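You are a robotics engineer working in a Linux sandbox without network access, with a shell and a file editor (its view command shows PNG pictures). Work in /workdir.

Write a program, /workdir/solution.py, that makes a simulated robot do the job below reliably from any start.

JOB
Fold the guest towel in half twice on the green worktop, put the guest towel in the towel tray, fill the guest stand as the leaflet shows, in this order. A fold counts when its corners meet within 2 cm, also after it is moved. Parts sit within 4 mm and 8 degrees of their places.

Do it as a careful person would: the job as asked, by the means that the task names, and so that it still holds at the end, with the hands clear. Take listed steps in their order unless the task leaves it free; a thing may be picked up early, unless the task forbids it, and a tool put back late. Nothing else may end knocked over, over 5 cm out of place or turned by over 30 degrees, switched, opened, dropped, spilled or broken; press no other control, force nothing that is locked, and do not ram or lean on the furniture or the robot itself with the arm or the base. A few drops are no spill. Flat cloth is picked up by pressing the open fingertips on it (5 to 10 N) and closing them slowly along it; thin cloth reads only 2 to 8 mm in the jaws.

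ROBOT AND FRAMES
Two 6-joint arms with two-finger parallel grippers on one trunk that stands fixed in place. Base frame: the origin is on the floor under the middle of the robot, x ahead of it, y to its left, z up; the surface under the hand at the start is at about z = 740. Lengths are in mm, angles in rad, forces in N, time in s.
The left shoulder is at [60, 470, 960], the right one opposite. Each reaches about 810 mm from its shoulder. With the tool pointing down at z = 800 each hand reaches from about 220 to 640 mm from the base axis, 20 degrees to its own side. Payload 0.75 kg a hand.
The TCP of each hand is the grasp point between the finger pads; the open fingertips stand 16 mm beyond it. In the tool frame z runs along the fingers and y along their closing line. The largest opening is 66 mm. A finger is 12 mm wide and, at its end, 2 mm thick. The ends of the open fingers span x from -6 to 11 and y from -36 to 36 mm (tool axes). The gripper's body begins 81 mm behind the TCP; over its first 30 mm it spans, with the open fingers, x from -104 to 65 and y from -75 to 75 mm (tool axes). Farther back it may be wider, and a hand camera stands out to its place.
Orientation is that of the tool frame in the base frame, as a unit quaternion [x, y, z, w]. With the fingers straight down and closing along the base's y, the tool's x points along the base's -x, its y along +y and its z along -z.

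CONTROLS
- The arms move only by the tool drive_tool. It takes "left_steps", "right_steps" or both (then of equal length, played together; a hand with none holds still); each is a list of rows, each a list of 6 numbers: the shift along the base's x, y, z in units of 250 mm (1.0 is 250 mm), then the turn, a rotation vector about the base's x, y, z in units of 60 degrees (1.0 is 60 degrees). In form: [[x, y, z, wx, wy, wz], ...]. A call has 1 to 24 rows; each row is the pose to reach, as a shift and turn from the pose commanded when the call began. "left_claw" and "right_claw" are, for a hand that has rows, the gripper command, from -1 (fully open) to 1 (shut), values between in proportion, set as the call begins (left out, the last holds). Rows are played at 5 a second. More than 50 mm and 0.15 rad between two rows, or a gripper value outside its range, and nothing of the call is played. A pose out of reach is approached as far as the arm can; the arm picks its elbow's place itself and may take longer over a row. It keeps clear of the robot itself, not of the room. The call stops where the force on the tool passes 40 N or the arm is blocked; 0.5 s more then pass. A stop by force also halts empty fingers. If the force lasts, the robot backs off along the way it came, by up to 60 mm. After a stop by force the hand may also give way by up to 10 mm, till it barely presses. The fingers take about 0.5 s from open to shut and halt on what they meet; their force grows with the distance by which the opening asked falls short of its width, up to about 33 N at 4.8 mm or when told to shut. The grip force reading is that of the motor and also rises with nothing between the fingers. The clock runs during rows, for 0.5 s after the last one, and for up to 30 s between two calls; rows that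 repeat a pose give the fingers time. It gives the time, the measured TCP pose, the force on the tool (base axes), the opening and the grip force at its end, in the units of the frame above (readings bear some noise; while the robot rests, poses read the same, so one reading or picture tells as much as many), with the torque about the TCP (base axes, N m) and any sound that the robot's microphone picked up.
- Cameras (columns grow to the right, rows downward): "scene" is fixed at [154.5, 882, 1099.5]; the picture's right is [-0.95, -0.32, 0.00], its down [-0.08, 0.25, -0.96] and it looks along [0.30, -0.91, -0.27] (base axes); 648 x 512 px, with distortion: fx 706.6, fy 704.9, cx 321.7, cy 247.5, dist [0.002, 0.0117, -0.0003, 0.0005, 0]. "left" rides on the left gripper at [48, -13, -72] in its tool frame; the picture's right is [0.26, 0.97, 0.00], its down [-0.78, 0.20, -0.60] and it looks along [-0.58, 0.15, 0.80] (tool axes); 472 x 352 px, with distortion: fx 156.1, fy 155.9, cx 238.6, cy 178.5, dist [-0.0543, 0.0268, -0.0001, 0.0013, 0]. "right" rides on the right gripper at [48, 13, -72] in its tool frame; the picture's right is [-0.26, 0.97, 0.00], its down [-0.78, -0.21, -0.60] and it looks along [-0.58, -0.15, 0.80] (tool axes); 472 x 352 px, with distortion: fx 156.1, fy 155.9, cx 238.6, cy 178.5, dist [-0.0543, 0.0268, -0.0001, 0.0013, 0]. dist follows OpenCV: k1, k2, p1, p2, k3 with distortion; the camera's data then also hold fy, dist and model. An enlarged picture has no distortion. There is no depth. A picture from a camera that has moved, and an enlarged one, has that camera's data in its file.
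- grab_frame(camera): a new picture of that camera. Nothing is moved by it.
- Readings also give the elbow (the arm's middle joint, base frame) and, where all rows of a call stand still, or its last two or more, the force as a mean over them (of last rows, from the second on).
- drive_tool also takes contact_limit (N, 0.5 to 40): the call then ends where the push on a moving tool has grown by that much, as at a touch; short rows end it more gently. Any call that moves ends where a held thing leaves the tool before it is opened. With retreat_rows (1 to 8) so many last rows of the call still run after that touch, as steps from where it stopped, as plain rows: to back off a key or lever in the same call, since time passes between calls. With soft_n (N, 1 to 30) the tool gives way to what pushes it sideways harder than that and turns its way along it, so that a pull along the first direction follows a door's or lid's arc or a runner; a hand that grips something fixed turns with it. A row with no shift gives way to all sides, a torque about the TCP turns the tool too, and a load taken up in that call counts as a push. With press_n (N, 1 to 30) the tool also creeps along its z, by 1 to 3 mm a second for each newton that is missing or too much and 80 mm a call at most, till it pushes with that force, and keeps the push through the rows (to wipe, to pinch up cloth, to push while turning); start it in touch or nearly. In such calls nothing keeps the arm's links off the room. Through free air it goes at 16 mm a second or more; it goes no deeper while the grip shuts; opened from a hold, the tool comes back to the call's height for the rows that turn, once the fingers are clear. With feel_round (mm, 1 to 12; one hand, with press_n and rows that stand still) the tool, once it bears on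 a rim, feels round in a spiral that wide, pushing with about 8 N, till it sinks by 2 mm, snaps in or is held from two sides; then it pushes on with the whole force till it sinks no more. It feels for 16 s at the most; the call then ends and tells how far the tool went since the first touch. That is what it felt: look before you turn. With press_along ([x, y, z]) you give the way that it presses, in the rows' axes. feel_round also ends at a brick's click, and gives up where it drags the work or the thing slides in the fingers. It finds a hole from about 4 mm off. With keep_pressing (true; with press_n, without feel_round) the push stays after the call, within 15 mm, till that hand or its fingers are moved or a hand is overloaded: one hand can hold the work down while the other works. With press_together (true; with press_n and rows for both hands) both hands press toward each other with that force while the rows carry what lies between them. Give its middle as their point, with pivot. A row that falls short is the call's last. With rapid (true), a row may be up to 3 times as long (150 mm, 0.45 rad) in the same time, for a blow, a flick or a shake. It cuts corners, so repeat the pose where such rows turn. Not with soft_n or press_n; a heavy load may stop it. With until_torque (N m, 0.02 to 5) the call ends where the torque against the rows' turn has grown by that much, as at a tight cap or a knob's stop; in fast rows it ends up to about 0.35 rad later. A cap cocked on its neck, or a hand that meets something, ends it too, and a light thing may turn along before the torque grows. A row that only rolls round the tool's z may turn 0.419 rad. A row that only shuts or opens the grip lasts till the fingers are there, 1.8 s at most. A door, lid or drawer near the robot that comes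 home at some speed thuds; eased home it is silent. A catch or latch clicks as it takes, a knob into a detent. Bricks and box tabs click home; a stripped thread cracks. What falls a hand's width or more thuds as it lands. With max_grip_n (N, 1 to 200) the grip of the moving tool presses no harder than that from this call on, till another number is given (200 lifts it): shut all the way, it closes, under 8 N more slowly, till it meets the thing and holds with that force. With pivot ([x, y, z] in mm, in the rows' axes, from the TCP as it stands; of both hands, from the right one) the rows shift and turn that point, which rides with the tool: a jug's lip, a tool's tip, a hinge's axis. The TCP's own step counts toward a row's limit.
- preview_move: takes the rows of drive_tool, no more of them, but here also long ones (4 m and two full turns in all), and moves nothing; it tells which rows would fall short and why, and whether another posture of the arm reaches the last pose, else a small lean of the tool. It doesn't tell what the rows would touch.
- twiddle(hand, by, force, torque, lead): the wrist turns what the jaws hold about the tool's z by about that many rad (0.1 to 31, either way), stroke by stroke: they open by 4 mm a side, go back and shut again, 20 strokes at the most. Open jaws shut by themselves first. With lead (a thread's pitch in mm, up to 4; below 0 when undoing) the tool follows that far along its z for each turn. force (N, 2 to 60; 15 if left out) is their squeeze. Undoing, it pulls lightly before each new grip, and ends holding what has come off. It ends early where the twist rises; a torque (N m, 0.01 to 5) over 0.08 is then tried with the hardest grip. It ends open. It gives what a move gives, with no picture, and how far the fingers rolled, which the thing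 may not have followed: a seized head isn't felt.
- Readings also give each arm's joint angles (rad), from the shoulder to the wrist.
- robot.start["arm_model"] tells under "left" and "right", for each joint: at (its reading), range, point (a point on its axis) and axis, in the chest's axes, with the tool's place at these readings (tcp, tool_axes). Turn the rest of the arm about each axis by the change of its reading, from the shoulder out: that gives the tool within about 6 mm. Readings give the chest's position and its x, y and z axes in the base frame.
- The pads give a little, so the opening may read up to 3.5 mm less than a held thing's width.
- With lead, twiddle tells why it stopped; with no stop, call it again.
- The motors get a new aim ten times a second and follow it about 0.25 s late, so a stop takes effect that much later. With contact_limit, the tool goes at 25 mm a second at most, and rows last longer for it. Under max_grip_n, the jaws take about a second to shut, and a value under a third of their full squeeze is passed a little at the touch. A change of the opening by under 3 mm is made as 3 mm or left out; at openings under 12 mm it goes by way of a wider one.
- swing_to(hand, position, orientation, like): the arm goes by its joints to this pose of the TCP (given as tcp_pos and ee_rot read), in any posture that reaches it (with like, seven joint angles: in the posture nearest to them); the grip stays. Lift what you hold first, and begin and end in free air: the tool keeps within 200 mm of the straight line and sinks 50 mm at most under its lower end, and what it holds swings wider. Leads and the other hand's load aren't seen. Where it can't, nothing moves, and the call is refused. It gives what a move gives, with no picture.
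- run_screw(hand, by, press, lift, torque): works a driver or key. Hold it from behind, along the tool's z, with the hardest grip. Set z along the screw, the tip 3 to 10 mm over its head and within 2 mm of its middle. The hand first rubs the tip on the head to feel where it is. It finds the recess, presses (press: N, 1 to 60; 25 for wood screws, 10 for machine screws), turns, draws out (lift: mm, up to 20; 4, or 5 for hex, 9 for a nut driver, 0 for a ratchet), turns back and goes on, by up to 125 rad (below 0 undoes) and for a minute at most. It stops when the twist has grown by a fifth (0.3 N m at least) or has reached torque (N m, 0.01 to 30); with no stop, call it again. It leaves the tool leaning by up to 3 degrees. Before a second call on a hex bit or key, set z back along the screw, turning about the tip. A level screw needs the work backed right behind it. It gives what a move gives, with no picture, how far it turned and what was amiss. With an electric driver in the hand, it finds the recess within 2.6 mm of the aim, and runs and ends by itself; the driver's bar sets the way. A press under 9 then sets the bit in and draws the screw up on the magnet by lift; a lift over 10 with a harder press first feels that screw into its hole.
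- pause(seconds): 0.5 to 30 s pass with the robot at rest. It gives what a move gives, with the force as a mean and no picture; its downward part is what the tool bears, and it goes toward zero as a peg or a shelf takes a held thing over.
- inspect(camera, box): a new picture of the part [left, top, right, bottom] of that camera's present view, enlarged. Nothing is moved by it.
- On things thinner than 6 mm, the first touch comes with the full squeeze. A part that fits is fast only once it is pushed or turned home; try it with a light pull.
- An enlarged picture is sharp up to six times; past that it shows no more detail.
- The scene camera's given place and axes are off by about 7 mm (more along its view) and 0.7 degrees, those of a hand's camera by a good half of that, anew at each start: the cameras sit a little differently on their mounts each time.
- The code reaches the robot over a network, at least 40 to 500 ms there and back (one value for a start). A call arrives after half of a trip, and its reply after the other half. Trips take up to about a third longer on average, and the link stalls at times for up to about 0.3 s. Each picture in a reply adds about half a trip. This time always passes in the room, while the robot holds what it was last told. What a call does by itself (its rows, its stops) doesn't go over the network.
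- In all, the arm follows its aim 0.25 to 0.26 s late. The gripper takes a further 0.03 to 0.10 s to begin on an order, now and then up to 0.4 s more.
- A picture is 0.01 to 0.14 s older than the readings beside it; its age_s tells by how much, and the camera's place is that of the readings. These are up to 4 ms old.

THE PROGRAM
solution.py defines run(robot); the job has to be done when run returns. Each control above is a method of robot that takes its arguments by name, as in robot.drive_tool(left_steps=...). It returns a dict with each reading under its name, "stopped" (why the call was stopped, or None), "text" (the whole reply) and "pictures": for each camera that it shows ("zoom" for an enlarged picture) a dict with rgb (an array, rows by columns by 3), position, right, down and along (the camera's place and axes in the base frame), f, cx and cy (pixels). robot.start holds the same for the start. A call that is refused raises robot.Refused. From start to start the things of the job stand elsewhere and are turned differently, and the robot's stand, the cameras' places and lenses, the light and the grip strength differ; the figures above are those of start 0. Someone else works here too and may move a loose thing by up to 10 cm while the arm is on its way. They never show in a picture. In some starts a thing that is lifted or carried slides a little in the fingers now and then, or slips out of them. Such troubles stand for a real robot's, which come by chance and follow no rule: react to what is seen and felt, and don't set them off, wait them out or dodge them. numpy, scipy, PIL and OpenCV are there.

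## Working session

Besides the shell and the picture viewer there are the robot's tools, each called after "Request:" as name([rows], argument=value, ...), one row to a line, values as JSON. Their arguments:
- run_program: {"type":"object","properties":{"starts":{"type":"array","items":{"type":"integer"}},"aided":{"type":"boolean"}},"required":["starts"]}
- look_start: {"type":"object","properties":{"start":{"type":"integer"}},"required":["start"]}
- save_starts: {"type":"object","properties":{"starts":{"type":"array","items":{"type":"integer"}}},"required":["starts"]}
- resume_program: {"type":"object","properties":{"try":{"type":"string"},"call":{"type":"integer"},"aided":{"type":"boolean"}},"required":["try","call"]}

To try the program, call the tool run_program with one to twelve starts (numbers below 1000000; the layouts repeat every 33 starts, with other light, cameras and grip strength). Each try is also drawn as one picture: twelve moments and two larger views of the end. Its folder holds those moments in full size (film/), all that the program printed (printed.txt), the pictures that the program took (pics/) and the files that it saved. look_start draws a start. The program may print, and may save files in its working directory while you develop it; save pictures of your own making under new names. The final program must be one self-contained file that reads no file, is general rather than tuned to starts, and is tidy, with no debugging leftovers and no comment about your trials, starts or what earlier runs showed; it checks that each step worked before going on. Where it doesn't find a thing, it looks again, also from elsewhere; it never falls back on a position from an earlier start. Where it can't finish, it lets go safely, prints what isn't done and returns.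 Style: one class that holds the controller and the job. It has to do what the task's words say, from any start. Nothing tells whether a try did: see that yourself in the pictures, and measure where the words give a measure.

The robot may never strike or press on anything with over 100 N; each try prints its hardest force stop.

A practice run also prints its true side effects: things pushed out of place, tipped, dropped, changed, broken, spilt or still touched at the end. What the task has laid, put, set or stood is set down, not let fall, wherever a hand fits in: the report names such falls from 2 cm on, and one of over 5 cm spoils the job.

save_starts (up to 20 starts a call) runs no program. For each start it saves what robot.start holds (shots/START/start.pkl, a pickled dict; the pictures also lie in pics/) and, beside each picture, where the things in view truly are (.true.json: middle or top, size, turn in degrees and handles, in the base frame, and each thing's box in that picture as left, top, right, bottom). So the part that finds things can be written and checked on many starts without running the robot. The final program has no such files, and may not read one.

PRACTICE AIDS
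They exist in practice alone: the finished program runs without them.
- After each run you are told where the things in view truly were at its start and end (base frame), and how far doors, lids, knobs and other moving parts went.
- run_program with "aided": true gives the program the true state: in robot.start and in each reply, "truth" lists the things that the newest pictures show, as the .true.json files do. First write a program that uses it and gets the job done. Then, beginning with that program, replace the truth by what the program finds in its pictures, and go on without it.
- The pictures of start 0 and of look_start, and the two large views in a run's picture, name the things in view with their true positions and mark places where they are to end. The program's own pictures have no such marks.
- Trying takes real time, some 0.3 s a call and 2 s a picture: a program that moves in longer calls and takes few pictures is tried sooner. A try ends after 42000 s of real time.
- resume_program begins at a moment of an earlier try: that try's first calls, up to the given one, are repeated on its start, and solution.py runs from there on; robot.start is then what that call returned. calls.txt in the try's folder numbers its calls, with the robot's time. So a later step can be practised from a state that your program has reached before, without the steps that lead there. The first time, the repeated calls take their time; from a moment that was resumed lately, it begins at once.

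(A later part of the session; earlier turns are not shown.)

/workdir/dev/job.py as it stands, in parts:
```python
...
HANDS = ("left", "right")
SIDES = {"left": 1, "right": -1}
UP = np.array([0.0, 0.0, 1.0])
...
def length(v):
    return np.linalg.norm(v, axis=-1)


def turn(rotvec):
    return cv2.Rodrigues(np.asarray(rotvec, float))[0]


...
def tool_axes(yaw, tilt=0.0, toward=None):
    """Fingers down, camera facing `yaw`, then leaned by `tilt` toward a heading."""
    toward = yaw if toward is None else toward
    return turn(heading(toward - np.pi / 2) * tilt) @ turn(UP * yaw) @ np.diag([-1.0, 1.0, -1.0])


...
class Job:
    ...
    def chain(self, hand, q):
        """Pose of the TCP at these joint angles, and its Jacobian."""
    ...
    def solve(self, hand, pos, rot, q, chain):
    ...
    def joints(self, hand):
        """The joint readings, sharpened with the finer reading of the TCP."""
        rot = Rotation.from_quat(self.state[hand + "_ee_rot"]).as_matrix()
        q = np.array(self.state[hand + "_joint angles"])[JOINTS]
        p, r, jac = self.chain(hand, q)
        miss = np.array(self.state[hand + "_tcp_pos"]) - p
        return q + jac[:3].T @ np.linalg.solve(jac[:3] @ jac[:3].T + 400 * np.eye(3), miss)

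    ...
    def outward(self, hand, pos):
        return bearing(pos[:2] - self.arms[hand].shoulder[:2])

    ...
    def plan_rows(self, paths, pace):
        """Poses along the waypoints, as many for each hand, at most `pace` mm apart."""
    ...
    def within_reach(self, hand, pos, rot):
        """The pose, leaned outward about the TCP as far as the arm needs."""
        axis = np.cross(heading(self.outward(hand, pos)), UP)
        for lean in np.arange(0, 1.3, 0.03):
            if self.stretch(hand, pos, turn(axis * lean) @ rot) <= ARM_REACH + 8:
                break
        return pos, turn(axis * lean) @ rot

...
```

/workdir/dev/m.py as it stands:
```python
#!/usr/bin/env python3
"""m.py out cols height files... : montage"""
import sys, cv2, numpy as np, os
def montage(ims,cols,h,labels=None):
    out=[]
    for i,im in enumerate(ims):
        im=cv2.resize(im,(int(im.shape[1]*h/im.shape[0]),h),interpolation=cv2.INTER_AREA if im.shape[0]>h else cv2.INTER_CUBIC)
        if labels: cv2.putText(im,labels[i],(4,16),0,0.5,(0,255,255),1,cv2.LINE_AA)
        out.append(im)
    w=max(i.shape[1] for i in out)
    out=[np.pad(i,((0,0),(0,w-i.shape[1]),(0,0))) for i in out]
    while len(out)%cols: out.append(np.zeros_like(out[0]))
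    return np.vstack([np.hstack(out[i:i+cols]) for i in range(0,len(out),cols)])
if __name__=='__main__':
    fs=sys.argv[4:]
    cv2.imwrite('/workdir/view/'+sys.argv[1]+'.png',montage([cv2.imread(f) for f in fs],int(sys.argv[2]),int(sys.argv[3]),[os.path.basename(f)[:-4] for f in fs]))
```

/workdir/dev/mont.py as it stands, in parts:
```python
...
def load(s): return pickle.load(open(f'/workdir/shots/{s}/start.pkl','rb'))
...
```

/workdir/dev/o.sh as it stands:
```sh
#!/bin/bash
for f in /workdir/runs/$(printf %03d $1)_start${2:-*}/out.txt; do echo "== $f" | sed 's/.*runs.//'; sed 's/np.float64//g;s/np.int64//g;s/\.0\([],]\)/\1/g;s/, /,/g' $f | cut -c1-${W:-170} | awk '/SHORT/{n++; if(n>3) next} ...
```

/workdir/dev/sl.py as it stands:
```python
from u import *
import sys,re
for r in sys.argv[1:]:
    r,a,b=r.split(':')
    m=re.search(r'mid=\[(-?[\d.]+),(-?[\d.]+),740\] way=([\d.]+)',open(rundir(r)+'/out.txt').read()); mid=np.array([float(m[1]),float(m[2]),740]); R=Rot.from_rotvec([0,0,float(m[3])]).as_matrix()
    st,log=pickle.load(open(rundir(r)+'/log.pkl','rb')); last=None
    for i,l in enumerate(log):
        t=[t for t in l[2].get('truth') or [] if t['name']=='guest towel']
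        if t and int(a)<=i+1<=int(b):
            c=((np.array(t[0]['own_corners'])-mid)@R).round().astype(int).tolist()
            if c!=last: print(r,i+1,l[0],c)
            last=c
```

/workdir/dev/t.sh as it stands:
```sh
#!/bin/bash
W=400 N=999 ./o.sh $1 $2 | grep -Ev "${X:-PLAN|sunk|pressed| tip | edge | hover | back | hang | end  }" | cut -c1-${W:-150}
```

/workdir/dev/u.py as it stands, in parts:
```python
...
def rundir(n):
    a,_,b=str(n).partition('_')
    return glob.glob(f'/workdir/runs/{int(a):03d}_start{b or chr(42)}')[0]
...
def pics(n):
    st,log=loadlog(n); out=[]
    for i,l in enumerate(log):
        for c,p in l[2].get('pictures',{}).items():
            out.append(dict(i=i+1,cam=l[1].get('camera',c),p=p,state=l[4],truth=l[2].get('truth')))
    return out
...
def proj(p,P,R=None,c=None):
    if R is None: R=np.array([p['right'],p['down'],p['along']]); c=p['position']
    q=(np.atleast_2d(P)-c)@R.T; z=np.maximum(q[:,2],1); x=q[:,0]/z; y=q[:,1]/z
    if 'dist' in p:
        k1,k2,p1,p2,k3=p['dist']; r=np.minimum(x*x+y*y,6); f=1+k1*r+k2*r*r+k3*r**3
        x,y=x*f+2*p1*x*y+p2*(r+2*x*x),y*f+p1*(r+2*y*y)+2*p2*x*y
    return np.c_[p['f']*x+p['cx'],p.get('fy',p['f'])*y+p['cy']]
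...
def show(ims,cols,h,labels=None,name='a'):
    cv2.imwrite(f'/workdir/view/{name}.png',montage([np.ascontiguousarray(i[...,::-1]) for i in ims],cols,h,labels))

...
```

Request:
run_program(starts=[1,9,11,16,20,22], aided=true)

```text
start 1: the program ran to its end; ended at 504 s after 311 calls; force stops 0; side effects: none; picture: runs/032_start1/film.png
truly, at the start (base frame, mm): guest towel middle [458.0, -266.0, 763.0], its own corners [[376.0, -271.0, 743.0], [463.0, -329.0, 743.0], [599.0, -313.0, 743.0], [380.0, -273.0, 797.0]], 24% lying open; green worktop top [602.0, -197.0, 740.0], turned -90.0 degrees; towel tray top [534.0, -540.0, 744.0], turned -91.0 degrees; cotton pot middle [291.0, 298.0, 761.0], turned -70.0 degrees; guest tumbler middle [308.0, -33.0, 776.0], turned -122.0 degrees; wrapped guest soap middle [560.0, -25.0, 754.0], turned -31.0 degrees; blue miniature middle [360.0, 141.0, 777.0], turned -57.0 degrees; yellow miniature middle [426.0, 76.0, 777.0], turned -1.0 degrees; red miniature middle [284.0, 108.0, 777.0], turned 172.0 degrees; purple miniature middle [480.0, 13.0, 777.0], turned 89.0 degrees; pot lid middle [418.0, 236.0, 747.0], turned -158.0 degrees; tumbler cover middle [405.0, -82.0, 747.0], turned -1.0 degrees; guest stand middle [541.0, 148.0, 751.0], turned -90.0 degrees; towel tray middle [534.0, -540.0, 752.0], turned -91.0 degrees
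truly, at the end (base frame, mm): guest towel middle [529.0, -77.0, 765.0], its own corners [[502.0, 31.0, 743.0], [457.0, -128.0, 750.0], [446.0, -156.0, 745.0], [481.0, -22.0, 743.0]], 20% lying open; green worktop top [602.0, -197.0, 740.0], turned -90.0 degrees; towel tray top [534.0, -540.0, 744.0], turned -91.0 degrees; cotton pot middle [291.0, 298.0, 761.0], turned -70.0 degrees; guest tumbler middle [291.0, 187.0, 776.0], turned -108.0 degrees; wrapped guest soap middle [610.0, 317.0, 754.0], turned -89.0 degrees; blue miniature middle [360.0, 141.0, 777.0], turned -57.0 degrees; yellow miniature middle [368.0, 302.0, 777.0], turned 17.0 degrees; red miniature middle [284.0, 108.0, 777.0], turned 172.0 degrees; pot lid middle [418.0, 236.0, 747.0], turned -158.0 degrees; towel tray middle [534.0, -540.0, 752.0], turned -91.0 degrees

start 9: the program ran to its end; ended at 332 s after 204 calls; force stops 0; side effects: none; picture: runs/032_start9/film.png
truly, at the start (base frame, mm): guest towel middle [425.0, -11.0, 763.0], its own corners [[348.0, -53.0, 743.0], [455.0, -65.0, 743.0], [570.0, 9.0, 743.0], [355.0, -37.0, 795.0]], 23% lying open; green worktop top [599.0, 62.0, 740.0], turned -85.0 degrees; cotton pot middle [483.0, 235.0, 761.0], turned -11.0 degrees; guest tumbler middle [287.0, 378.0, 776.0], turned 170.0 degrees; wrapped guest soap middle [588.0, 115.0, 754.0], turned -43.0 degrees; blue miniature middle [361.0, 644.0, 777.0], turned -116.0 degrees; yellow miniature middle [417.0, 362.0, 777.0], turned 41.0 degrees; red miniature middle [298.0, 447.0, 777.0], turned -108.0 degrees; purple miniature middle [384.0, 115.0, 777.0], turned 126.0 degrees; pot lid middle [387.0, 234.0, 747.0], turned 164.0 degrees; tumbler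 cover middle [290.0, 261.0, 747.0], turned -11.0 degrees; guest stand middle [510.0, 401.0, 751.0], turned -85.0 degrees; leaflet middle [727.0, 257.0, 873.0], turned -84.0 degrees; towel tray middle [599.0, -330.0, 752.0], turned -94.0 degrees
truly, at the end (base frame, mm): guest towel middle [514.0, 37.0, 760.0], its own corners [[531.0, 8.0, 751.0], [564.0, -22.0, 762.0], [470.0, -64.0, 743.0], [340.0, -7.0, 747.0]], 25% lying open; green worktop top [599.0, 62.0, 740.0], turned -85.0 degrees; towel tray top [599.0, -330.0, 744.0], turned -94.0 degrees; cotton pot middle [364.0, 491.0, 761.0], turned -35.0 degrees; guest tumbler middle [287.0, 378.0, 776.0], turned 170.0 degrees; wrapped guest soap middle [460.0, 569.0, 754.0], turned 94.0 degrees; blue miniature middle [361.0, 644.0, 777.0], turned -116.0 degrees; yellow miniature middle [417.0, 362.0, 777.0], turned 41.0 degrees; red miniature middle [298.0, 447.0, 777.0], turned -108.0 degrees; purple miniature middle [366.0, 409.0, 777.0], turned -174.0 degrees; pot lid middle [387.0, 234.0, 747.0], turned 164.0 degrees; tumbler cover middle [290.0, 261.0, 747.0], turned -11.0 degrees; guest stand middle [510.0, 401.0, 751.0], turned -85.0 degrees; towel tray middle [599.0, -330.0, 752.0], turned -94.0 degrees

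start 11: the program ran to its end; ended at 413 s after 250 calls; force stops 0; side effects: none; picture: runs/032_start11/film.png
truly, at the start (base frame, mm): guest towel middle [455.0, -232.0, 763.0], its own corners [[379.0, -270.0, 743.0], [483.0, -289.0, 743.0], [603.0, -215.0, 743.0], [380.0, -254.0, 790.0]], 23% lying open; green worktop top [581.0, -127.0, 740.0], turned -86.0 degrees; towel tray top [491.0, -546.0, 744.0], turned -70.0 degrees; cotton pot middle [451.0, 58.0, 761.0], turned -103.0 degrees; guest tumbler middle [285.0, 246.0, 776.0], turned -112.0 degrees; wrapped guest soap middle [535.0, -4.0, 754.0], turned -176.0 degrees; blue miniature middle [374.0, 165.0, 777.0], turned 96.0 degrees; yellow miniature middle [301.0, 129.0, 777.0], turned 121.0 degrees; red miniature middle [329.0, 373.0, 777.0], turned 120.0 degrees; purple miniature middle [585.0, 258.0, 777.0], turned -4.0 degrees; pot lid middle [312.0, -13.0, 747.0], turned 48.0 degrees; tumbler cover middle [436.0, -48.0, 747.0], turned -152.0 degrees; guest stand middle [496.0, 212.0, 751.0], turned -86.0 degrees; towel tray middle [491.0, -546.0, 752.0], turned -70.0 degrees
truly, at the end (base frame, mm): guest towel middle [480.0, -53.0, 770.0], its own corners [[418.0, -48.0, 745.0], [440.0, -103.0, 764.0], [567.0, -97.0, 744.0], [421.0, -11.0, 817.0]], 19% lying open; green worktop top [581.0, -127.0, 740.0], turned -86.0 degrees; towel tray top [491.0, -546.0, 744.0], turned -70.0 degrees; cotton pot middle [359.0, 299.0, 761.0], turned -74.0 degrees; guest tumbler middle [285.0, 246.0, 776.0], turned -112.0 degrees; wrapped guest soap middle [423.0, 380.0, 754.0], turned -86.0 degrees; blue miniature middle [374.0, 165.0, 777.0], turned 96.0 degrees; yellow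 miniature middle [301.0, 129.0, 777.0], turned 121.0 degrees; red miniature middle [329.0, 373.0, 777.0], turned 120.0 degrees; purple miniature middle [585.0, 258.0, 777.0], turned -4.0 degrees; pot lid middle [262.0, 61.0, 747.0], turned 69.0 degrees; tumbler cover middle [244.0, 380.0, 747.0], turned 155.0 degrees; towel tray middle [491.0, -546.0, 752.0], turned -70.0 degrees; guest stand middle [496.0, 212.0, 751.0], turned -86.0 degrees

start 16: the program ran to its end; ended at 414 s after 215 calls; force stops 0; side effects: none; picture: runs/032_start16/film.png
truly, at the start (base frame, mm): guest towel middle [438.0, -134.0, 763.0], its own corners [[367.0, -145.0, 743.0], [453.0, -197.0, 743.0], [588.0, -155.0, 743.0], [362.0, -130.0, 798.0]], 24% lying open; green worktop top [596.0, -40.0, 740.0], turned -85.0 degrees; towel tray top [528.0, -316.0, 744.0], turned -61.0 degrees; cotton pot middle [272.0, 243.0, 761.0], turned 170.0 degrees; guest tumbler middle [397.0, 102.0, 776.0], turned -1.0 degrees; wrapped guest soap middle [470.0, 88.0, 754.0], turned 9.0 degrees; blue miniature middle [424.0, 459.0, 777.0], turned -171.0 degrees; yellow miniature middle [419.0, 510.0, 777.0], turned -125.0 degrees; red miniature middle [356.0, 329.0, 777.0], turned 113.0 degrees; purple miniature middle [587.0, 69.0, 777.0], turned -65.0 degrees; pot lid middle [381.0, 173.0, 747.0], turned 91.0 degrees; tumbler cover middle [326.0, -32.0, 747.0], turned 53.0 degrees; guest stand middle [506.0, 299.0, 751.0], turned -85.0 degrees
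truly, at the end (base frame, mm): guest towel middle [543.0, 28.0, 765.0], its own corners [[494.0, 45.0, 757.0], [546.0, -19.0, 781.0], [456.0, -40.0, 750.0], [495.0, -18.0, 748.0]], 19% lying open; green worktop top [596.0, -40.0, 740.0], turned -85.0 degrees; towel tray top [528.0, -316.0, 744.0], turned -61.0 degrees; cotton pot middle [272.0, 243.0, 761.0], turned 170.0 degrees; guest tumbler middle [266.0, 330.0, 776.0], turned 13.0 degrees; wrapped guest soap middle [620.0, 444.0, 754.0], turned 95.0 degrees; blue miniature middle [424.0, 459.0, 777.0], turned -171.0 degrees; yellow miniature middle [419.0, 510.0, 777.0], turned -125.0 degrees; red miniature middle [356.0, 329.0, 777.0], turned 113.0 degrees; tumbler cover middle [345.0, 411.0, 747.0], turned 81.0 degrees; guest stand middle [506.0, 299.0, 751.0], turned -85.0 degrees; towel tray middle [528.0, -316.0, 752.0], turned -61.0 degrees

start 20: the program ran to its end; ended at 381 s after 241 calls; force stops 0; side effects: none; picture: runs/032_start20/film.png
truly, at the start (base frame, mm): guest towel middle [469.0, -204.0, 764.0], its own corners [[388.0, -224.0, 743.0], [489.0, -262.0, 743.0], [616.0, -225.0, 743.0], [389.0, -213.0, 785.0]], 24% lying open; green worktop top [620.0, -96.0, 740.0], turned -88.0 degrees; towel tray top [458.0, -529.0, 744.0], turned -60.0 degrees; cotton pot middle [438.0, 123.0, 761.0], turned 90.0 degrees; guest tumbler middle [415.0, 489.0, 776.0], turned 128.0 degrees; wrapped guest soap middle [497.0, -18.0, 754.0], turned 111.0 degrees; blue miniature middle [581.0, 95.0, 777.0], turned 58.0 degrees; yellow miniature middle [301.0, 198.0, 777.0], turned 155.0 degrees; red miniature middle [587.0, -28.0, 777.0], turned 24.0 degrees; purple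 miniature middle [507.0, 394.0, 777.0], turned -176.0 degrees; pot lid middle [313.0, -21.0, 747.0], turned -16.0 degrees; tumbler cover middle [395.0, 7.0, 747.0], turned -88.0 degrees; guest stand middle [546.0, 247.0, 751.0], turned -88.0 degrees
truly, at the end (base frame, mm): guest towel middle [529.0, -81.0, 759.0], its own corners [[594.0, -102.0, 770.0], [520.0, -29.0, 751.0], [364.0, -172.0, 743.0], [464.0, -102.0, 742.0]], 29% lying open; towel tray top [458.0, -529.0, 744.0], turned -60.0 degrees; cotton pot middle [376.0, 204.0, 761.0], turned 47.0 degrees; guest tumbler middle [415.0, 489.0, 776.0], turned 128.0 degrees; wrapped guest soap middle [632.0, -422.0, 754.0], turned 92.0 degrees; blue miniature middle [425.0, 332.0, 777.0], turned 108.0 degrees; purple miniature middle [507.0, 394.0, 777.0], turned -176.0 degrees; pot lid middle [281.0, 362.0, 747.0], turned -36.0 degrees; tumbler cover middle [329.0, 283.0, 747.0], turned -102.0 degrees; towel tray middle [458.0, -529.0, 752.0], turned -60.0 degrees; guest stand middle [546.0, 247.0, 751.0], turned -88.0 degrees

start 22: the program ran to its end; ended at 391 s after 233 calls; force stops 0; side effects: none; picture: runs/032_start22/film.png
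truly, at the start (base frame, mm): guest towel middle [554.0, -132.0, 763.0], its own corners [[465.0, -115.0, 743.0], [542.0, -193.0, 743.0], [678.0, -213.0, 743.0], [486.0, -97.0, 793.0]], 23% lying open; green worktop top [624.0, -76.0, 740.0], turned -92.0 degrees; towel tray top [551.0, -359.0, 744.0], turned -106.0 degrees; cotton pot middle [370.0, 375.0, 761.0], turned -173.0 degrees; guest tumbler middle [583.0, 463.0, 776.0], turned -114.0 degrees; wrapped guest soap middle [379.0, -13.0, 754.0], turned 127.0 degrees; blue miniature middle [562.0, 58.0, 777.0], turned 40.0 degrees; yellow miniature middle [436.0, 280.0, 777.0], turned -137.0 degrees; red miniature middle [442.0, 355.0, 777.0], turned 14.0 degrees; purple miniature middle [303.0, 103.0, 777.0], turned 53.0 degrees; pot lid middle [411.0, 156.0, 747.0], turned 170.0 degrees; tumbler cover middle [312.0, 211.0, 747.0], turned -9.0 degrees; guest stand middle [574.0, 271.0, 751.0], turned -92.0 degrees; towel tray middle [551.0, -359.0, 752.0], turned -106.0 degrees
truly, at the end (base frame, mm): guest towel middle [465.0, -5.0, 754.0], its own corners [[378.0, -22.0, 743.0], [409.0, 26.0, 743.0], [498.0, -40.0, 765.0], [468.0, -61.0, 768.0]], 37% lying open; green worktop top [624.0, -76.0, 740.0], turned -92.0 degrees; towel tray top [551.0, -359.0, 744.0], turned -106.0 degrees; cotton pot middle [370.0, 375.0, 761.0], turned -173.0 degrees; guest tumbler middle [583.0, 463.0, 776.0], turned -114.0 degrees; wrapped guest soap middle [316.0, 447.0, 754.0], turned 88.0 degrees; blue miniature middle [509.0, 433.0, 777.0], turned 63.0 degrees; yellow miniature middle [436.0, 280.0, 777.0], turned -137.0 degrees; red miniature middle [442.0, 355.0, 777.0], turned 14.0 degrees; purple miniature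 middle [317.0, 320.0, 777.0], turned 118.0 degrees; pot lid middle [445.0, 480.0, 747.0], turned -129.0 degrees; tumbler cover middle [312.0, 211.0, 747.0], turned -9.0 degrees; towel tray middle [551.0, -359.0, 752.0], turned -106.0 degrees; guest stand middle [574.0, 271.0, 751.0], turned -92.0 degrees
```

```bash
cd /workdir/dev; ./t.sh 32 | sed -E '/crown|dump/s/ C\[.*//' | cut -c1-130
```

```text
032_start1/out.txt
CYCLE {'sense': 1,'roll': 0.5,'bite': 31} {mid=[444,-140,740] way=0.7 mer=16 roo=23}
125 t190 pinched  r2.7{2:[-11,-56,3]}
139 t214 took  l2.4{0:[21,2,12]} r2.7{2:[-2,-49,15]}
147 t232 crown [[190,2.6],[351,3.2],[157,3.7]]
157 t250 pinched  l2.4{0:[19,-0,8]} r3.6{1:[38,-0,9]}
168 t272 dump [[[280,-96],3.1],[[451,-311],3.2],[[466,58],8.9],[[614,-206],10],[[447,-312],2.6],[[658,-137],3.1],[[277,-93],3.8]]
182 t289 pinched  l3.9{3:[14,-4,6]} r3.6{2:[23,4,7]}
205 t318 sheet {mid=[455,-129,740] way=0.75 siz=[203,296] fil=0.95} C[[-87,142,4],[-78,-132,3],[-76,-141,8],[-92,133,7]]
218 t337 pinched  l5.7{} r6.0{0:[15,1,9],3:[14,-1,-16]}
240 t364 sheet {mid=[429,-146,740] way=0.72 siz=[148,197] fil=0.93} C[[-71,-86,16],[-84,-91,10],[-79,-94,4],[-72,-92,36]]
CYCLE {'sense': -1,'roll': -0.2,'bite': 36} {mid=[444,-140,740] way=0.7 mer=17 roo=23}
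266 t406 pinched  r15{}
277 t438 down  C[[29,7,8],[20,7,3],[63,-1,2],[25,-12,3]]
CYCLE {'sense': 1,'roll': 0.5,'bite': 31} {mid=[444,-140,740] way=0.7 mer=17 roo=23}
300 t471 pinched  r8.7{3:[6,42,38]}
311 t504 down  C[[160,86,3],[23,-6,10],[-3,-21,5],[110,59,3]]
[311 t504 r1481] end
032_start11/out.txt
CYCLE {'sense': 1,'roll': 0.5,'bite': 31} {mid=[428,-132,740] way=0.6 mer=26 roo=38}
135 t201 pinched  r7.7{2:[-32,-4,15]}
149 t224 took  l2.6{0:[27,-1,-25]} r7.7{2:[-32,-3,17]}
157 t241 crown [[215,2.5],[331,3.2],[147,4.9],[438,8.5]]
168 t258 pinched  l2.2{0:[5,-0,-24]} r3.5{1:[37,-0,21]}
179 t279 dump [[[487,79],4.1],[[423,-301],11],[[638,-140],3.9],[[405,-280],4.8],[[285,0],8.1]]
TROUBLE 179 the towel's hem doesn't lie flat
182 t286 down  C[[48,127,8],[66,-145,7],[-76,-113,3],[-17,140,3]]
CYCLE {'sense': -1,'roll': -0.2,'bite': 36} {mid=[428,-132,740] way=0.6 mer=26 roo=39}
205 t316 pinched  r7.7{1:[45,-47,20]}
216 t347 down  C[[2,54,3],[29,-31,26],[23,-42,12],[-131,34,3]]
CYCLE {'sense': 1,'roll': 0.5,'bite': 31} {mid=[428,-132,740] way=0.6 mer=26 roo=38}
239 t381 pinched  r4.8{3:[48,19,40]}
250 t412 down  C[[42,72,5],[29,14,24],[137,-53,4],[65,100,77]]
[250 t413 r1037] end
032_start16/out.txt
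CYCLE {'sense': 1,'roll': 0.5,'bite': 31} {mid=[436,-36,740] way=0.5 mer=24 roo=34}
124 t215 pinched  r10{0:[-16,8,24],3:[-22,29,-19]}
136 t251 down  C[[98,15,40],[89,-33,27],[40,-19,8],[44,2,3]]
CYCLE {'sense': -1,'roll': -0.2,'bite': 36} {mid=[428,-36,740] way=0.5 mer=24 roo=34}
164 t297 pinched  r7.6{0:[-26,35,14],1:[-19,-2,18],2:[27,24,22],3:[25,25,29]}
TROUBLE 169 the hanging towel isn't to be seen
175 t331 down  C[[109,52,27],[117,-18,45],[53,4,6],[90,-16,7]]
CYCLE {'sense': 1,'roll': 0.5,'bite': 31} {mid=[428,-36,740] way=0.5 mer=24 roo=34}
204 t378 pinched  r12{0:[-10,32,25],1:[-19,-22,3],2:[45,17,-15],3:[22,-3,18]}
215 t413 down  C[[96,39,17],[111,-42,41],[22,-17,10],[67,-17,8]]
[215 t413 r1124] end
032_start20/out.txt
CYCLE {'sense': 1,'roll': 0.5,'bite': 31} {mid=[476,-100,740] way=0.7 mer=27 roo=44}
Trying again: the soap has been moved
Trying again: the soap has been moved
155 t218 pinched  r6.8{2:[-23,-34,25]}
166 t249 down  C[[-133,40,4],[-132,-43,3],[113,-69,4],[2,43,15]]
CYCLE {'sense': -1,'roll': -0.2,'bite': 36} {mid=[476,-100,740] way=0.7 mer=27 roo=45}
193 t284 pinched  r4.1{}
207 t320 down  C[[-136,-32,3],[-27,66,3],[57,-52,10],[42,78,22]]
CYCLE {'sense': 1,'roll': 0.5,'bite': 31} {mid=[476,-100,740] way=0.7 mer=27 roo=45}
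230 t350 pinched  r4.5{0:[49,-1,40]}
241 t381 down  C[[94,-78,30],[83,25,11],[-128,15,3],[-6,5,2]]
[241 t381 r853] end
032_start22/out.txt
CYCLE {'sense': 1,'roll': 0.5,'bite': 31} {mid=[436,-44,740] way=0.4 mer=17 roo=22}
  STOP 90 row 6 (left hand): the held thing left the tool; the commanded p
Trying again: stopped in row 6 (left hand): the held thing left the tool; the commanded pose is now the measured one
126 t184 pinched  r11{0:[3,20,38],3:[-25,36,-19]}
137 t216 down  C[[75,35,7],[148,-35,14],[54,-78,12],[106,90,4]]
CYCLE {'sense': -1,'roll': -0.2,'bite': 36} {mid=[468,-20,740] way=0.9 mer=18 roo=35}
Trying again: the pot lid wasn't where it had been
186 t289 pinched  r8.4{0:[-10,18,36],2:[45,-46,14]}
197 t321 down  C[[111,16,5],[130,-42,8],[27,-62,10],[127,53,4]]
CYCLE {'sense': 1,'roll': 0.5,'bite': 31} {mid=[436,-44,740] way=0.4 mer=17 roo=22}
220 t353 pinched  r5.5{1:[-40,23,47],2:[42,-2,-7]}
  SHORT 221 ['r(row 14: joint 2 at its end ; short by 21.0 mm and 0.035 rad)']
  SHORT 222 ['r(row 4: joint 2 at its end ; short by 11.0 mm and 0.017 rad)']
  SHORT 223 ['r(row 1: joint 2 at its end ; short by 5.0 mm and 0.017 rad)']
233 t390 down  C[[-50,41,3],[-3,73,3],[53,-23,25],[18,-30,28]]
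[233 t391 r950] end
032_start9/out.txt
CYCLE {'sense': 1,'roll': 0.5,'bite': 31} {mid=[452,4,740] way=0.5 mer=25 roo=51}
89 t125 pinched  r7.0{2:[-5,-35,40]}
103 t152 took  l4.5{0:[23,-6,17]} r6.6{2:[-7,-32,47]}
110 t167 crown [[207,2.3],[341,9],[427,12]]
  STOP 117 row 4 (right hand): the held thing left the tool; the commanded 
120 t180 missed  l4.5{0:[21,-5,16]} r0{1:[40,13,10]}
126 t187 crown [[182,2.6],[443,7.3],[431,7.4],[326,8.4],[163,13],[119,14]]
129 t190 crown [[182,3.3],[391,6.1],[326,8.3],[153,10],[120,16]]
TROUBLE 129 no second corner is to be had
136 t210 down  C[[202,-31,9],[123,92,6],[-132,-49,3],[10,-19,3]]
CYCLE {'sense': -1,'roll': -0.2,'bite': 36} {mid=[452,4,740] way=0.5 mer=25 roo=54}
159 t239 pinched  r6.3{2:[15,2,18]}
170 t271 down  C[[-21,-24,3],[-83,-37,10],[76,6,32],[72,35,22]]
CYCLE {'sense': 1,'roll': 0.5,'bite': 31} {mid=[452,4,740] way=0.5 mer=25 roo=53}
193 t300 pinched  r7.3{0:[3,-22,38],1:[60,-23,4]}
204 t332 down  C[[75,-33,11],[90,-75,22],[-13,-68,3],[-100,44,7]]
[204 t332 r936] end
```

```bash
cd /workdir/dev; W=100 N=999 ./o.sh 32 | grep -E "out.txt| tip " | tr '\n' ';' | sed 's/032_/\n/g'; python3 -c "
from u import *
import re
ims=[];lab=[]
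for r in ('32_1','32_11','32_16','32_20','32_9'):
  t=open(rundir(r)+'/out.txt').read(); s=[int(k) for k in re.findall(r'TROUBLE (\d+) the (?:towel doesn|hanging)',t)]+[int(k) for k in re.findall(r'(\d+) t\d+ down',t)]
  for q in pics(r):
    if q['i'] in s:
        im=q['p']['rgb'].copy(); t=[t for t in q['truth'] or [] if t['name']=='guest towel']
        if t:
            for k,uv in enumerate(proj(q['p'],np.array(t[0]['own_corners']))):
                if np.abs(uv).max()<2000: cv2.circle(im,tuple(uv.astype(int)),3,(0,255,255),1); cv2.putText(im,str(k),tuple(uv.astype(int)+4),0,0.6,(0,255,255),2)
        ims.append(im); lab.append(r+':%d'%q['i'])
show(ims,7,220,lab)
"
```

```text
start1/out.txt;130 t204 tip [-0.54,21,24] 413;132 t207 tip [0.56,24,22] 415;134 t210 tip [2.2,19,24] 413;271 t420 tip [18,-43,28] 162;305 t485 tip [5.8,-55,81] 155;
start11/out.txt;140 t214 tip [-11,-50,39] 399;142 t217 tip [0.73,-23,26] 412;144 t219 tip [-4.3,-15,27] 411;210 t329 tip [-18,-9,34] 328;244 t394 tip [61,-23,-32] 226;
start16/out.txt;129 t230 tip [-11,-3.2,25] 253;209 t394 tip [31,12,-21] 53;
start20/out.txt;160 t231 tip [54,-42,90] 334;198 t298 tip [-5.1,19,43] 350;200 t300 tip [-16,-13,54] 340;235 t363 tip [27,-36,38] 324;
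start22/out.txt;131 t198 tip [16,3.9,24] 204;191 t304 tip [16,19,4.9] 223;227 t373 tip [-5.7,-75,62] 344;
start9/out.txt;94 t138 tip [16,16,28] 374;96 t140 tip [13,2.2,34] 368;98 t143 tip [10,9.1,30] 372;164 t252 tip [-21,-9.6,30] 338;198 t314 tip [108,-21,21] 310;
```

View /workdir/view/a.png

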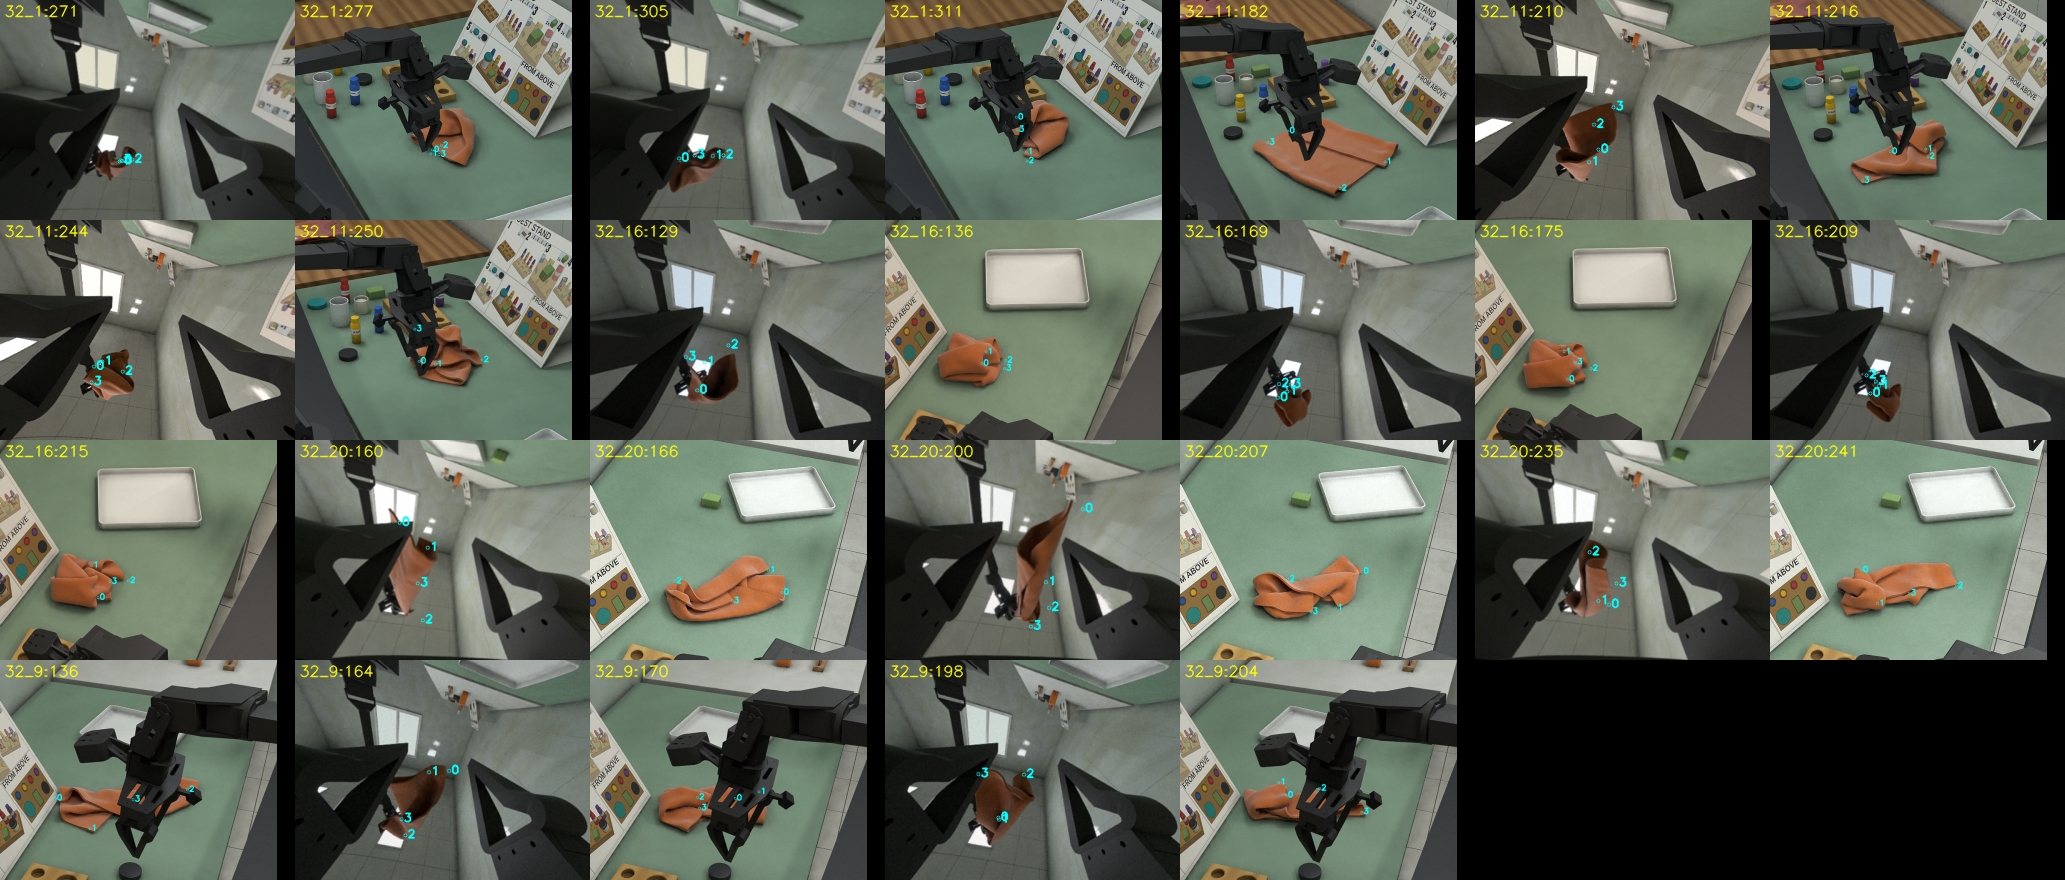

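```bash
cd /workdir/dev; cat rp.py | head -20; W=170 N=999 ./o.sh 32 11 | grep -E "edge"; W=170 N=999 ./o.sh 32 22 | sed -n 6,16p;  W=170 N=999 ./o.sh 32 1 | grep -E "hang|back|end|edge" | head -9; python3 sl.py 32_11:169:176; python3 -c "
from u import *
ims=[];lab=[]
for r,s in (('32_11',[156,167,168,171,177,178]),('32_9',[109,118,125,128]),('32_16',range(112,123)),('32_22',range(114,125))):
  for q in pics(r):
    if q['i'] in s:
        im=q['p']['rgb'].copy(); t=[t for t in q['truth'] or [] if t['name']=='guest towel']
        if t:
            for k,uv in enumerate(proj(q['p'],np.array(t[0]['own_corners']))):
                if np.abs(uv).max()<2000: cv2.circle(im,tuple(uv.astype(int)),3,(0,255,255),1); cv2.putText(im,str(k),tuple(uv.astype(int)+4),0,0.6,(0,255,255),2)
        ims.append(im); lab.append(r+':%d'%q['i'])
show(ims,5,290,lab)
"
```

```text
"""offline replay of solution.py's exp on a logged run"""
import sys,importlib.util,numpy as np,cv2,io,contextlib
sys.path.insert(0,'/workdir/dev'); import h
def sol():
    sp=importlib.util.spec_from_file_location('sol','/workdir/solution.py'); S=importlib.util.module_from_spec(sp); sp.loader.exec_module(S); return S
def replay(run,upto=None,quiet=True,fn='exp'):
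    S=sol(); x=h.Proxy(None,run,upto)
    with contextlib.redirect_stdout(io.StringIO() if quiet else sys.stdout):
        try: getattr(S,fn)(x)
        except h.EndOfLog: pass
    return x,S
def top(x,s,r=230,k=1.0,c=None):
    """rectified picture with corners"""
    from u import proj
    l=x.log[s['i']-1]; p=list(h.unstrip(l[2])['pictures'].values())[0]
    c=s['o'].points.mean(0) if c is None else c
    g=np.stack(np.meshgrid(c[1]+r-np.arange(int(2*r*k))/k,c[0]+r-np.arange(int(2*r*k))/k),-1)[...,::-1]
    P=np.dstack([g,np.full(g.shape[:2],744)]); uv=proj(p,P.reshape(-1,3),s['rot'],s['pos']).reshape(g.shape).astype(np.float32)
    im=cv2.remap(p['rgb'],uv,None,cv2.INTER_CUBIC); f=lambda P:tuple(int(v) for v in np.round([(c[1]+r-P[1])*k,(c[0]+r-P[0])*k]))
    for n,P in enumerate(s['c']): cv2.circle(im,f(P),3,(0,255,255),1); cv2.putText(im,str(n),f(P+[0,-4,0]),0,0.45,(0,255,255),1)
171 t266 edge  C[[-120,126,446],[-127,-125,397],[-97,-122,77],[-4,69,115]]
   sunk -0.5
PLAN 86.2 pot lid left 12.6 0.33 None
   sunk 0.6
PLAN 112.7 soap left 9.8 0.33 None
  STOP 90 row 6 (left hand): the held thing left the tool; the commanded p
Trying again: stopped in row 6 (left hand): the held thing left the tool; the commanded pose is now the measured one
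PLAN 132.6 soap left 9.8 0.33 None
   sunk 1.9
122 t180 pressed [[1.7,1.4,14]]
126 t184 pinched  r11{0:[3,20,38],3:[-25,36,-19]}
131 t198 tip [16,3.9,24] 204
160 t259 edge  C[[-119,117,414],[-126,-117,388],[-104,-131,73],[-162,129,86]]
185 t297 hang  C[[-146,122,31],[-126,-151,38],[-142,-149,408],[-139,125,392]]
191 t306 back [[-83,146],[-71,-131]] C[[-87,142,5],[-72,-132,3],[-36,-149,70],[-31,127,67]]
195 t309 back [[-84,146],[-69,-133]] C[[-87,142,5],[-72,-132,3],[-38,-140,38],[-51,135,39]]
199 t312 end  C[[-87,142,5],[-72,-132,3],[-52,-141,18],[-65,136,20]]
221 t346 hang  C[[-113,-99,275],[-117,-105,25],[-106,-104,22],[-110,-100,300]]
226 t352 back [[-62,98],[-80,-90]] C[[4,-91,68],[-77,-89,10],[-72,-92,4],[0,-92,93]]
230 t356 back [[-63,94],[-82,-89]] C[[-41,-92,49],[-82,-89,10],[-76,-92,4],[-49,-92,72]]
234 t358 end  C[[-56,-91,33],[-85,-89,10],[-79,-93,4],[-64,-91,55]]
32_11 169 drive_tool [[20, 125, 233], [-106, -57, 160], [79, -212, 9], [-118, -118, 53]]
32_11 170 drive_tool [[-123, 129, 446], [-130, -122, 397], [-91, -117, 78], [-13, 84, 112]]
32_11 171 inspect [[-123, 129, 446], [-130, -122, 397], [-99, -119, 77], [-7, 73, 115]]
32_11 172 drive_tool [[87, 128, 195], [81, -106, 114], [-78, -110, 3], [-20, 144, 3]]
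32_11 173 drive_tool [[88, 127, 76], [84, -113, 8], [-78, -110, 3], [-20, 144, 3]]
32_11 174 drive_tool [[60, 109, 51], [64, -142, 7], [-78, -110, 3], [-20, 144, 3]]
32_11 175 drive_tool [[45, 131, 8], [64, -142, 7], [-78, -110, 3], [-20, 144, 3]]
```

View /workdir/view/a.png

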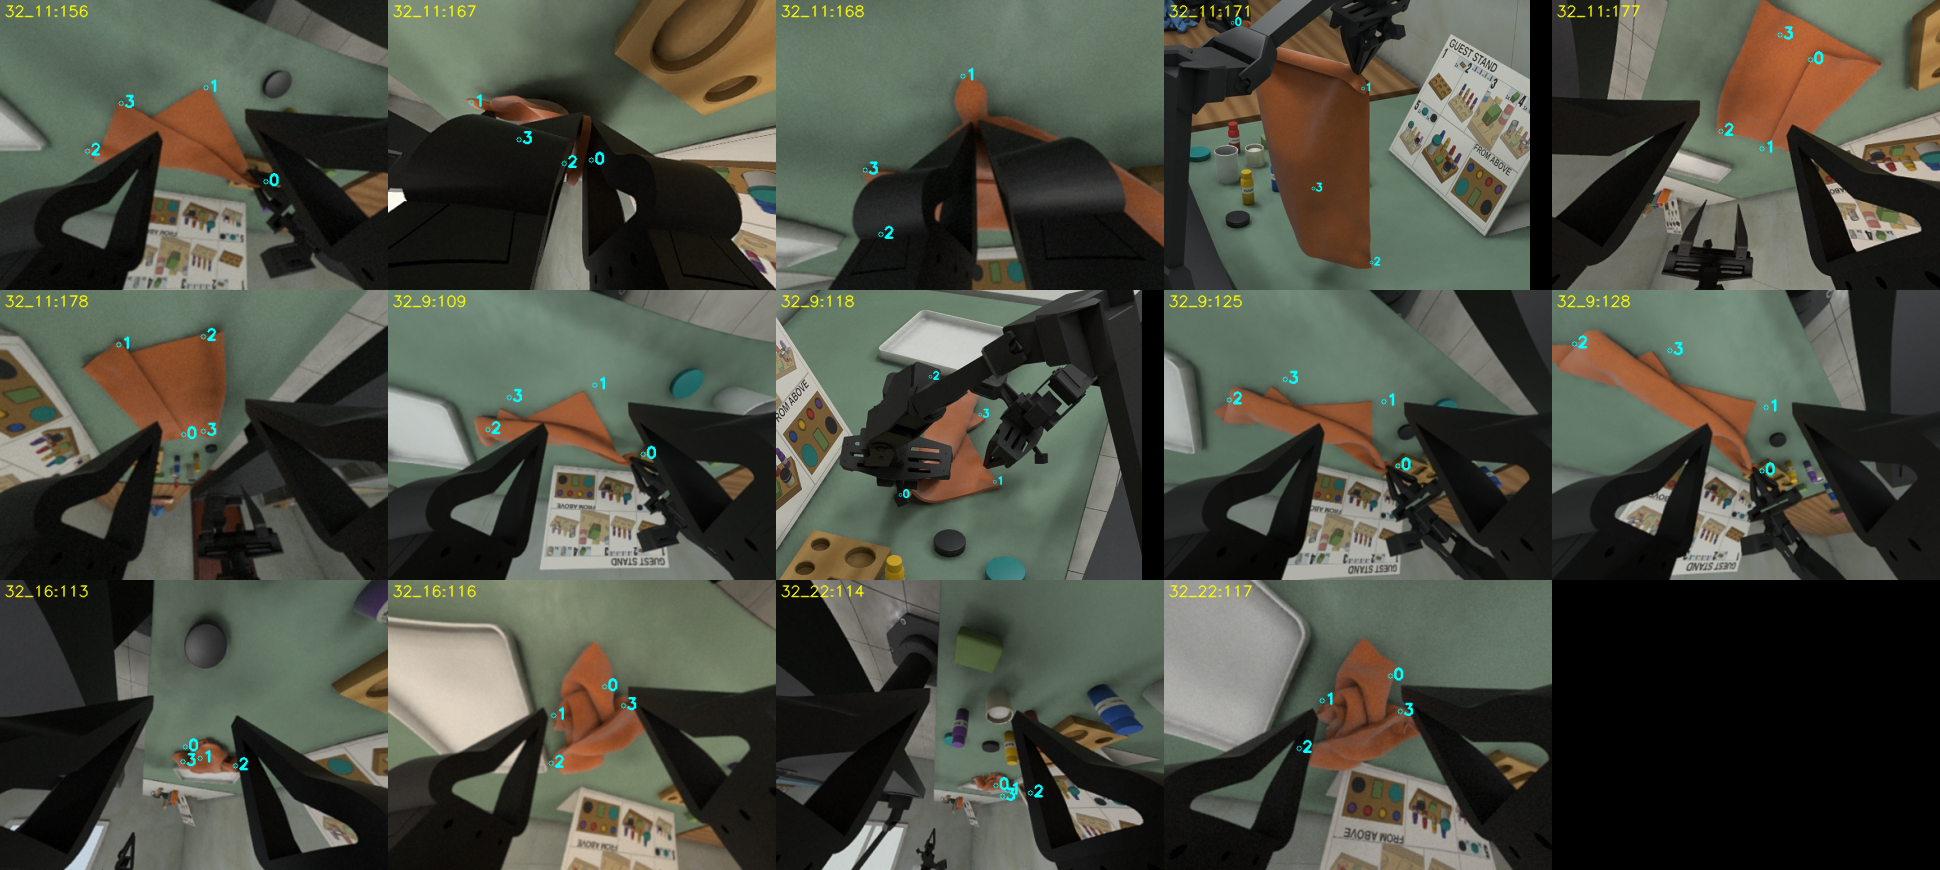

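```bash
cd /workdir/dev; cat > k2.py <<'E'
import pickle,numpy as np
from job import *
np.set_printoptions(precision=2,suppress=True,linewidth=200)
j=Job(Bag(start=pickle.load(open('/workdir/shots/0/start.pkl','rb'))))
for h in HANDS: print(h,j.arms[h].limits.T.tolist(), j.joints(h))
def test(h,poses):
    q=j.joints(h); rows=j.plan_rows({h:poses},30)[h]; m=np.full(6,9.)
    for p,r in rows:
        q=j.solve(h,p,r,q,j.chain); L=j.arms[h].limits; mm=np.minimum(q-L[:,0],L[:,1]-q); m=np.minimum(m,mm)
    return mm,m.min(),length(j.chain(h,q)[0]-p)
if __name__=='__main__':
  for h in HANDS:
    s=SIDES[h]
    for y,z in((115,1395),(60,1380),(80,1380)):
        p=np.array([385,s*y,z]); P=j.within_reach(h,p,tool_axes(j.outward(h,p))); print(h,y,'hang',np.arccos(-P[1][2,2]).round(2),*test(h,[P]))
        for dw in(0,0.3,-0.2):
            way=-s*(np.pi/2-dw); out=[]
            for b,a in((170,-20),(140,-20),(90,-60),(75,50),(0,0)):
                aim=np.array([385,-s*y,980.]); r=test(h,[(aim+turn(UP*way)@(-b,s*a,0),tool_axes(way,1.5))]); out.append('%.2f@%d'%(r[0].min(),r[0].argmin()))
            print('   ',dw,out)
E
python3 k2.py
```

```text
left [[-3.05433, -1.81514, 0.03491, -3.05433, -1.8326, -3.05433], [3.05433, 1.22173, 3.10669, 3.05433, 2.19911, 3.05433]] [ 0.93  0.42  1.21 -0.    1.53  0.93]
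right [[-3.05433, -1.81514, 0.03491, -3.05433, -1.8326, -3.05433], [3.05433, 1.22173, 3.10669, 3.05433, 2.19911, 3.05433]] [0.88 0.15 1.39 0.   1.62 0.88]
left 115 hang 1.2 [2.22 1.14 0.66 3.05 1.04 3.05] 0.6604384366463572 0.0002302361470511911
    0 ['0.58@5', '0.59@5', '0.53@5', '0.54@1', '0.49@1']
    0.3 ['0.85@2', '0.91@1', '-0.39@3', '0.41@5', '0.58@1']
    -0.2 ['0.68@1', '0.65@1', '0.69@1', '0.38@1', '0.40@1']
left 60 hang 1.26 [2.15 1.07 0.69 3.05 1.19 3.05] 0.6850821639272663 0.0001800551633621777
    0 ['0.56@5', '0.57@5', '0.51@5', '0.64@1', '0.61@1']
    0.3 ['0.70@2', '0.79@2', '-0.47@3', '0.41@5', '0.69@1']
    -0.2 ['0.74@5', '0.72@1', '0.68@5', '0.48@1', '0.52@1']
left 80 hang 1.2 [2.18 1.08 0.65 3.05 1.08 3.05] 0.6460061970989082 0.00024763873395202503
    0 ['0.57@5', '0.58@5', '0.52@5', '0.60@1', '0.57@1']
    0.3 ['0.75@2', '0.85@2', '-0.44@3', '0.41@5', '0.65@1']
    -0.2 ['0.72@1', '0.70@1', '0.70@5', '0.45@1', '0.48@1']
right 115 hang 1.2 [2.22 1.14 0.66 3.05 1.04 3.05] 0.5941081663737424 0.013163953382597184
    0 ['0.58@5', '0.59@5', '0.53@5', '0.54@1', '0.49@1']
    0.3 ['0.85@2', '0.91@1', '-0.39@3', '0.41@5', '0.58@1']
    -0.2 ['0.68@1', '0.65@1', '0.68@1', '0.38@1', '0.40@1']
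right 60 hang 1.26 [2.15 1.07 0.69 3.05 1.19 3.05] 0.601427423711143 0.01381762698342177
    0 ['0.56@5', '0.57@5', '0.51@5', '0.63@1', '0.61@1']
    0.3 ['0.23@5', '0.23@5', '-0.47@3', '0.41@5', '0.34@5']
    -0.2 ['0.74@5', '0.72@1', '0.68@5', '0.48@1', '0.52@1']
right 80 hang 1.2 [2.18 1.08 0.65 3.05 1.08 3.05] 0.5969165521902562 0.015165914289023542
    0 ['0.57@5', '0.58@5', '0.51@5', '0.60@1', '0.57@1']
    0.3 ['0.22@5', '0.22@5', '-0.44@3', '0.41@5', '0.65@1']
    -0.2 ['0.72@1', '0.70@1', '0.70@5', '0.45@1', '0.48@1']
```

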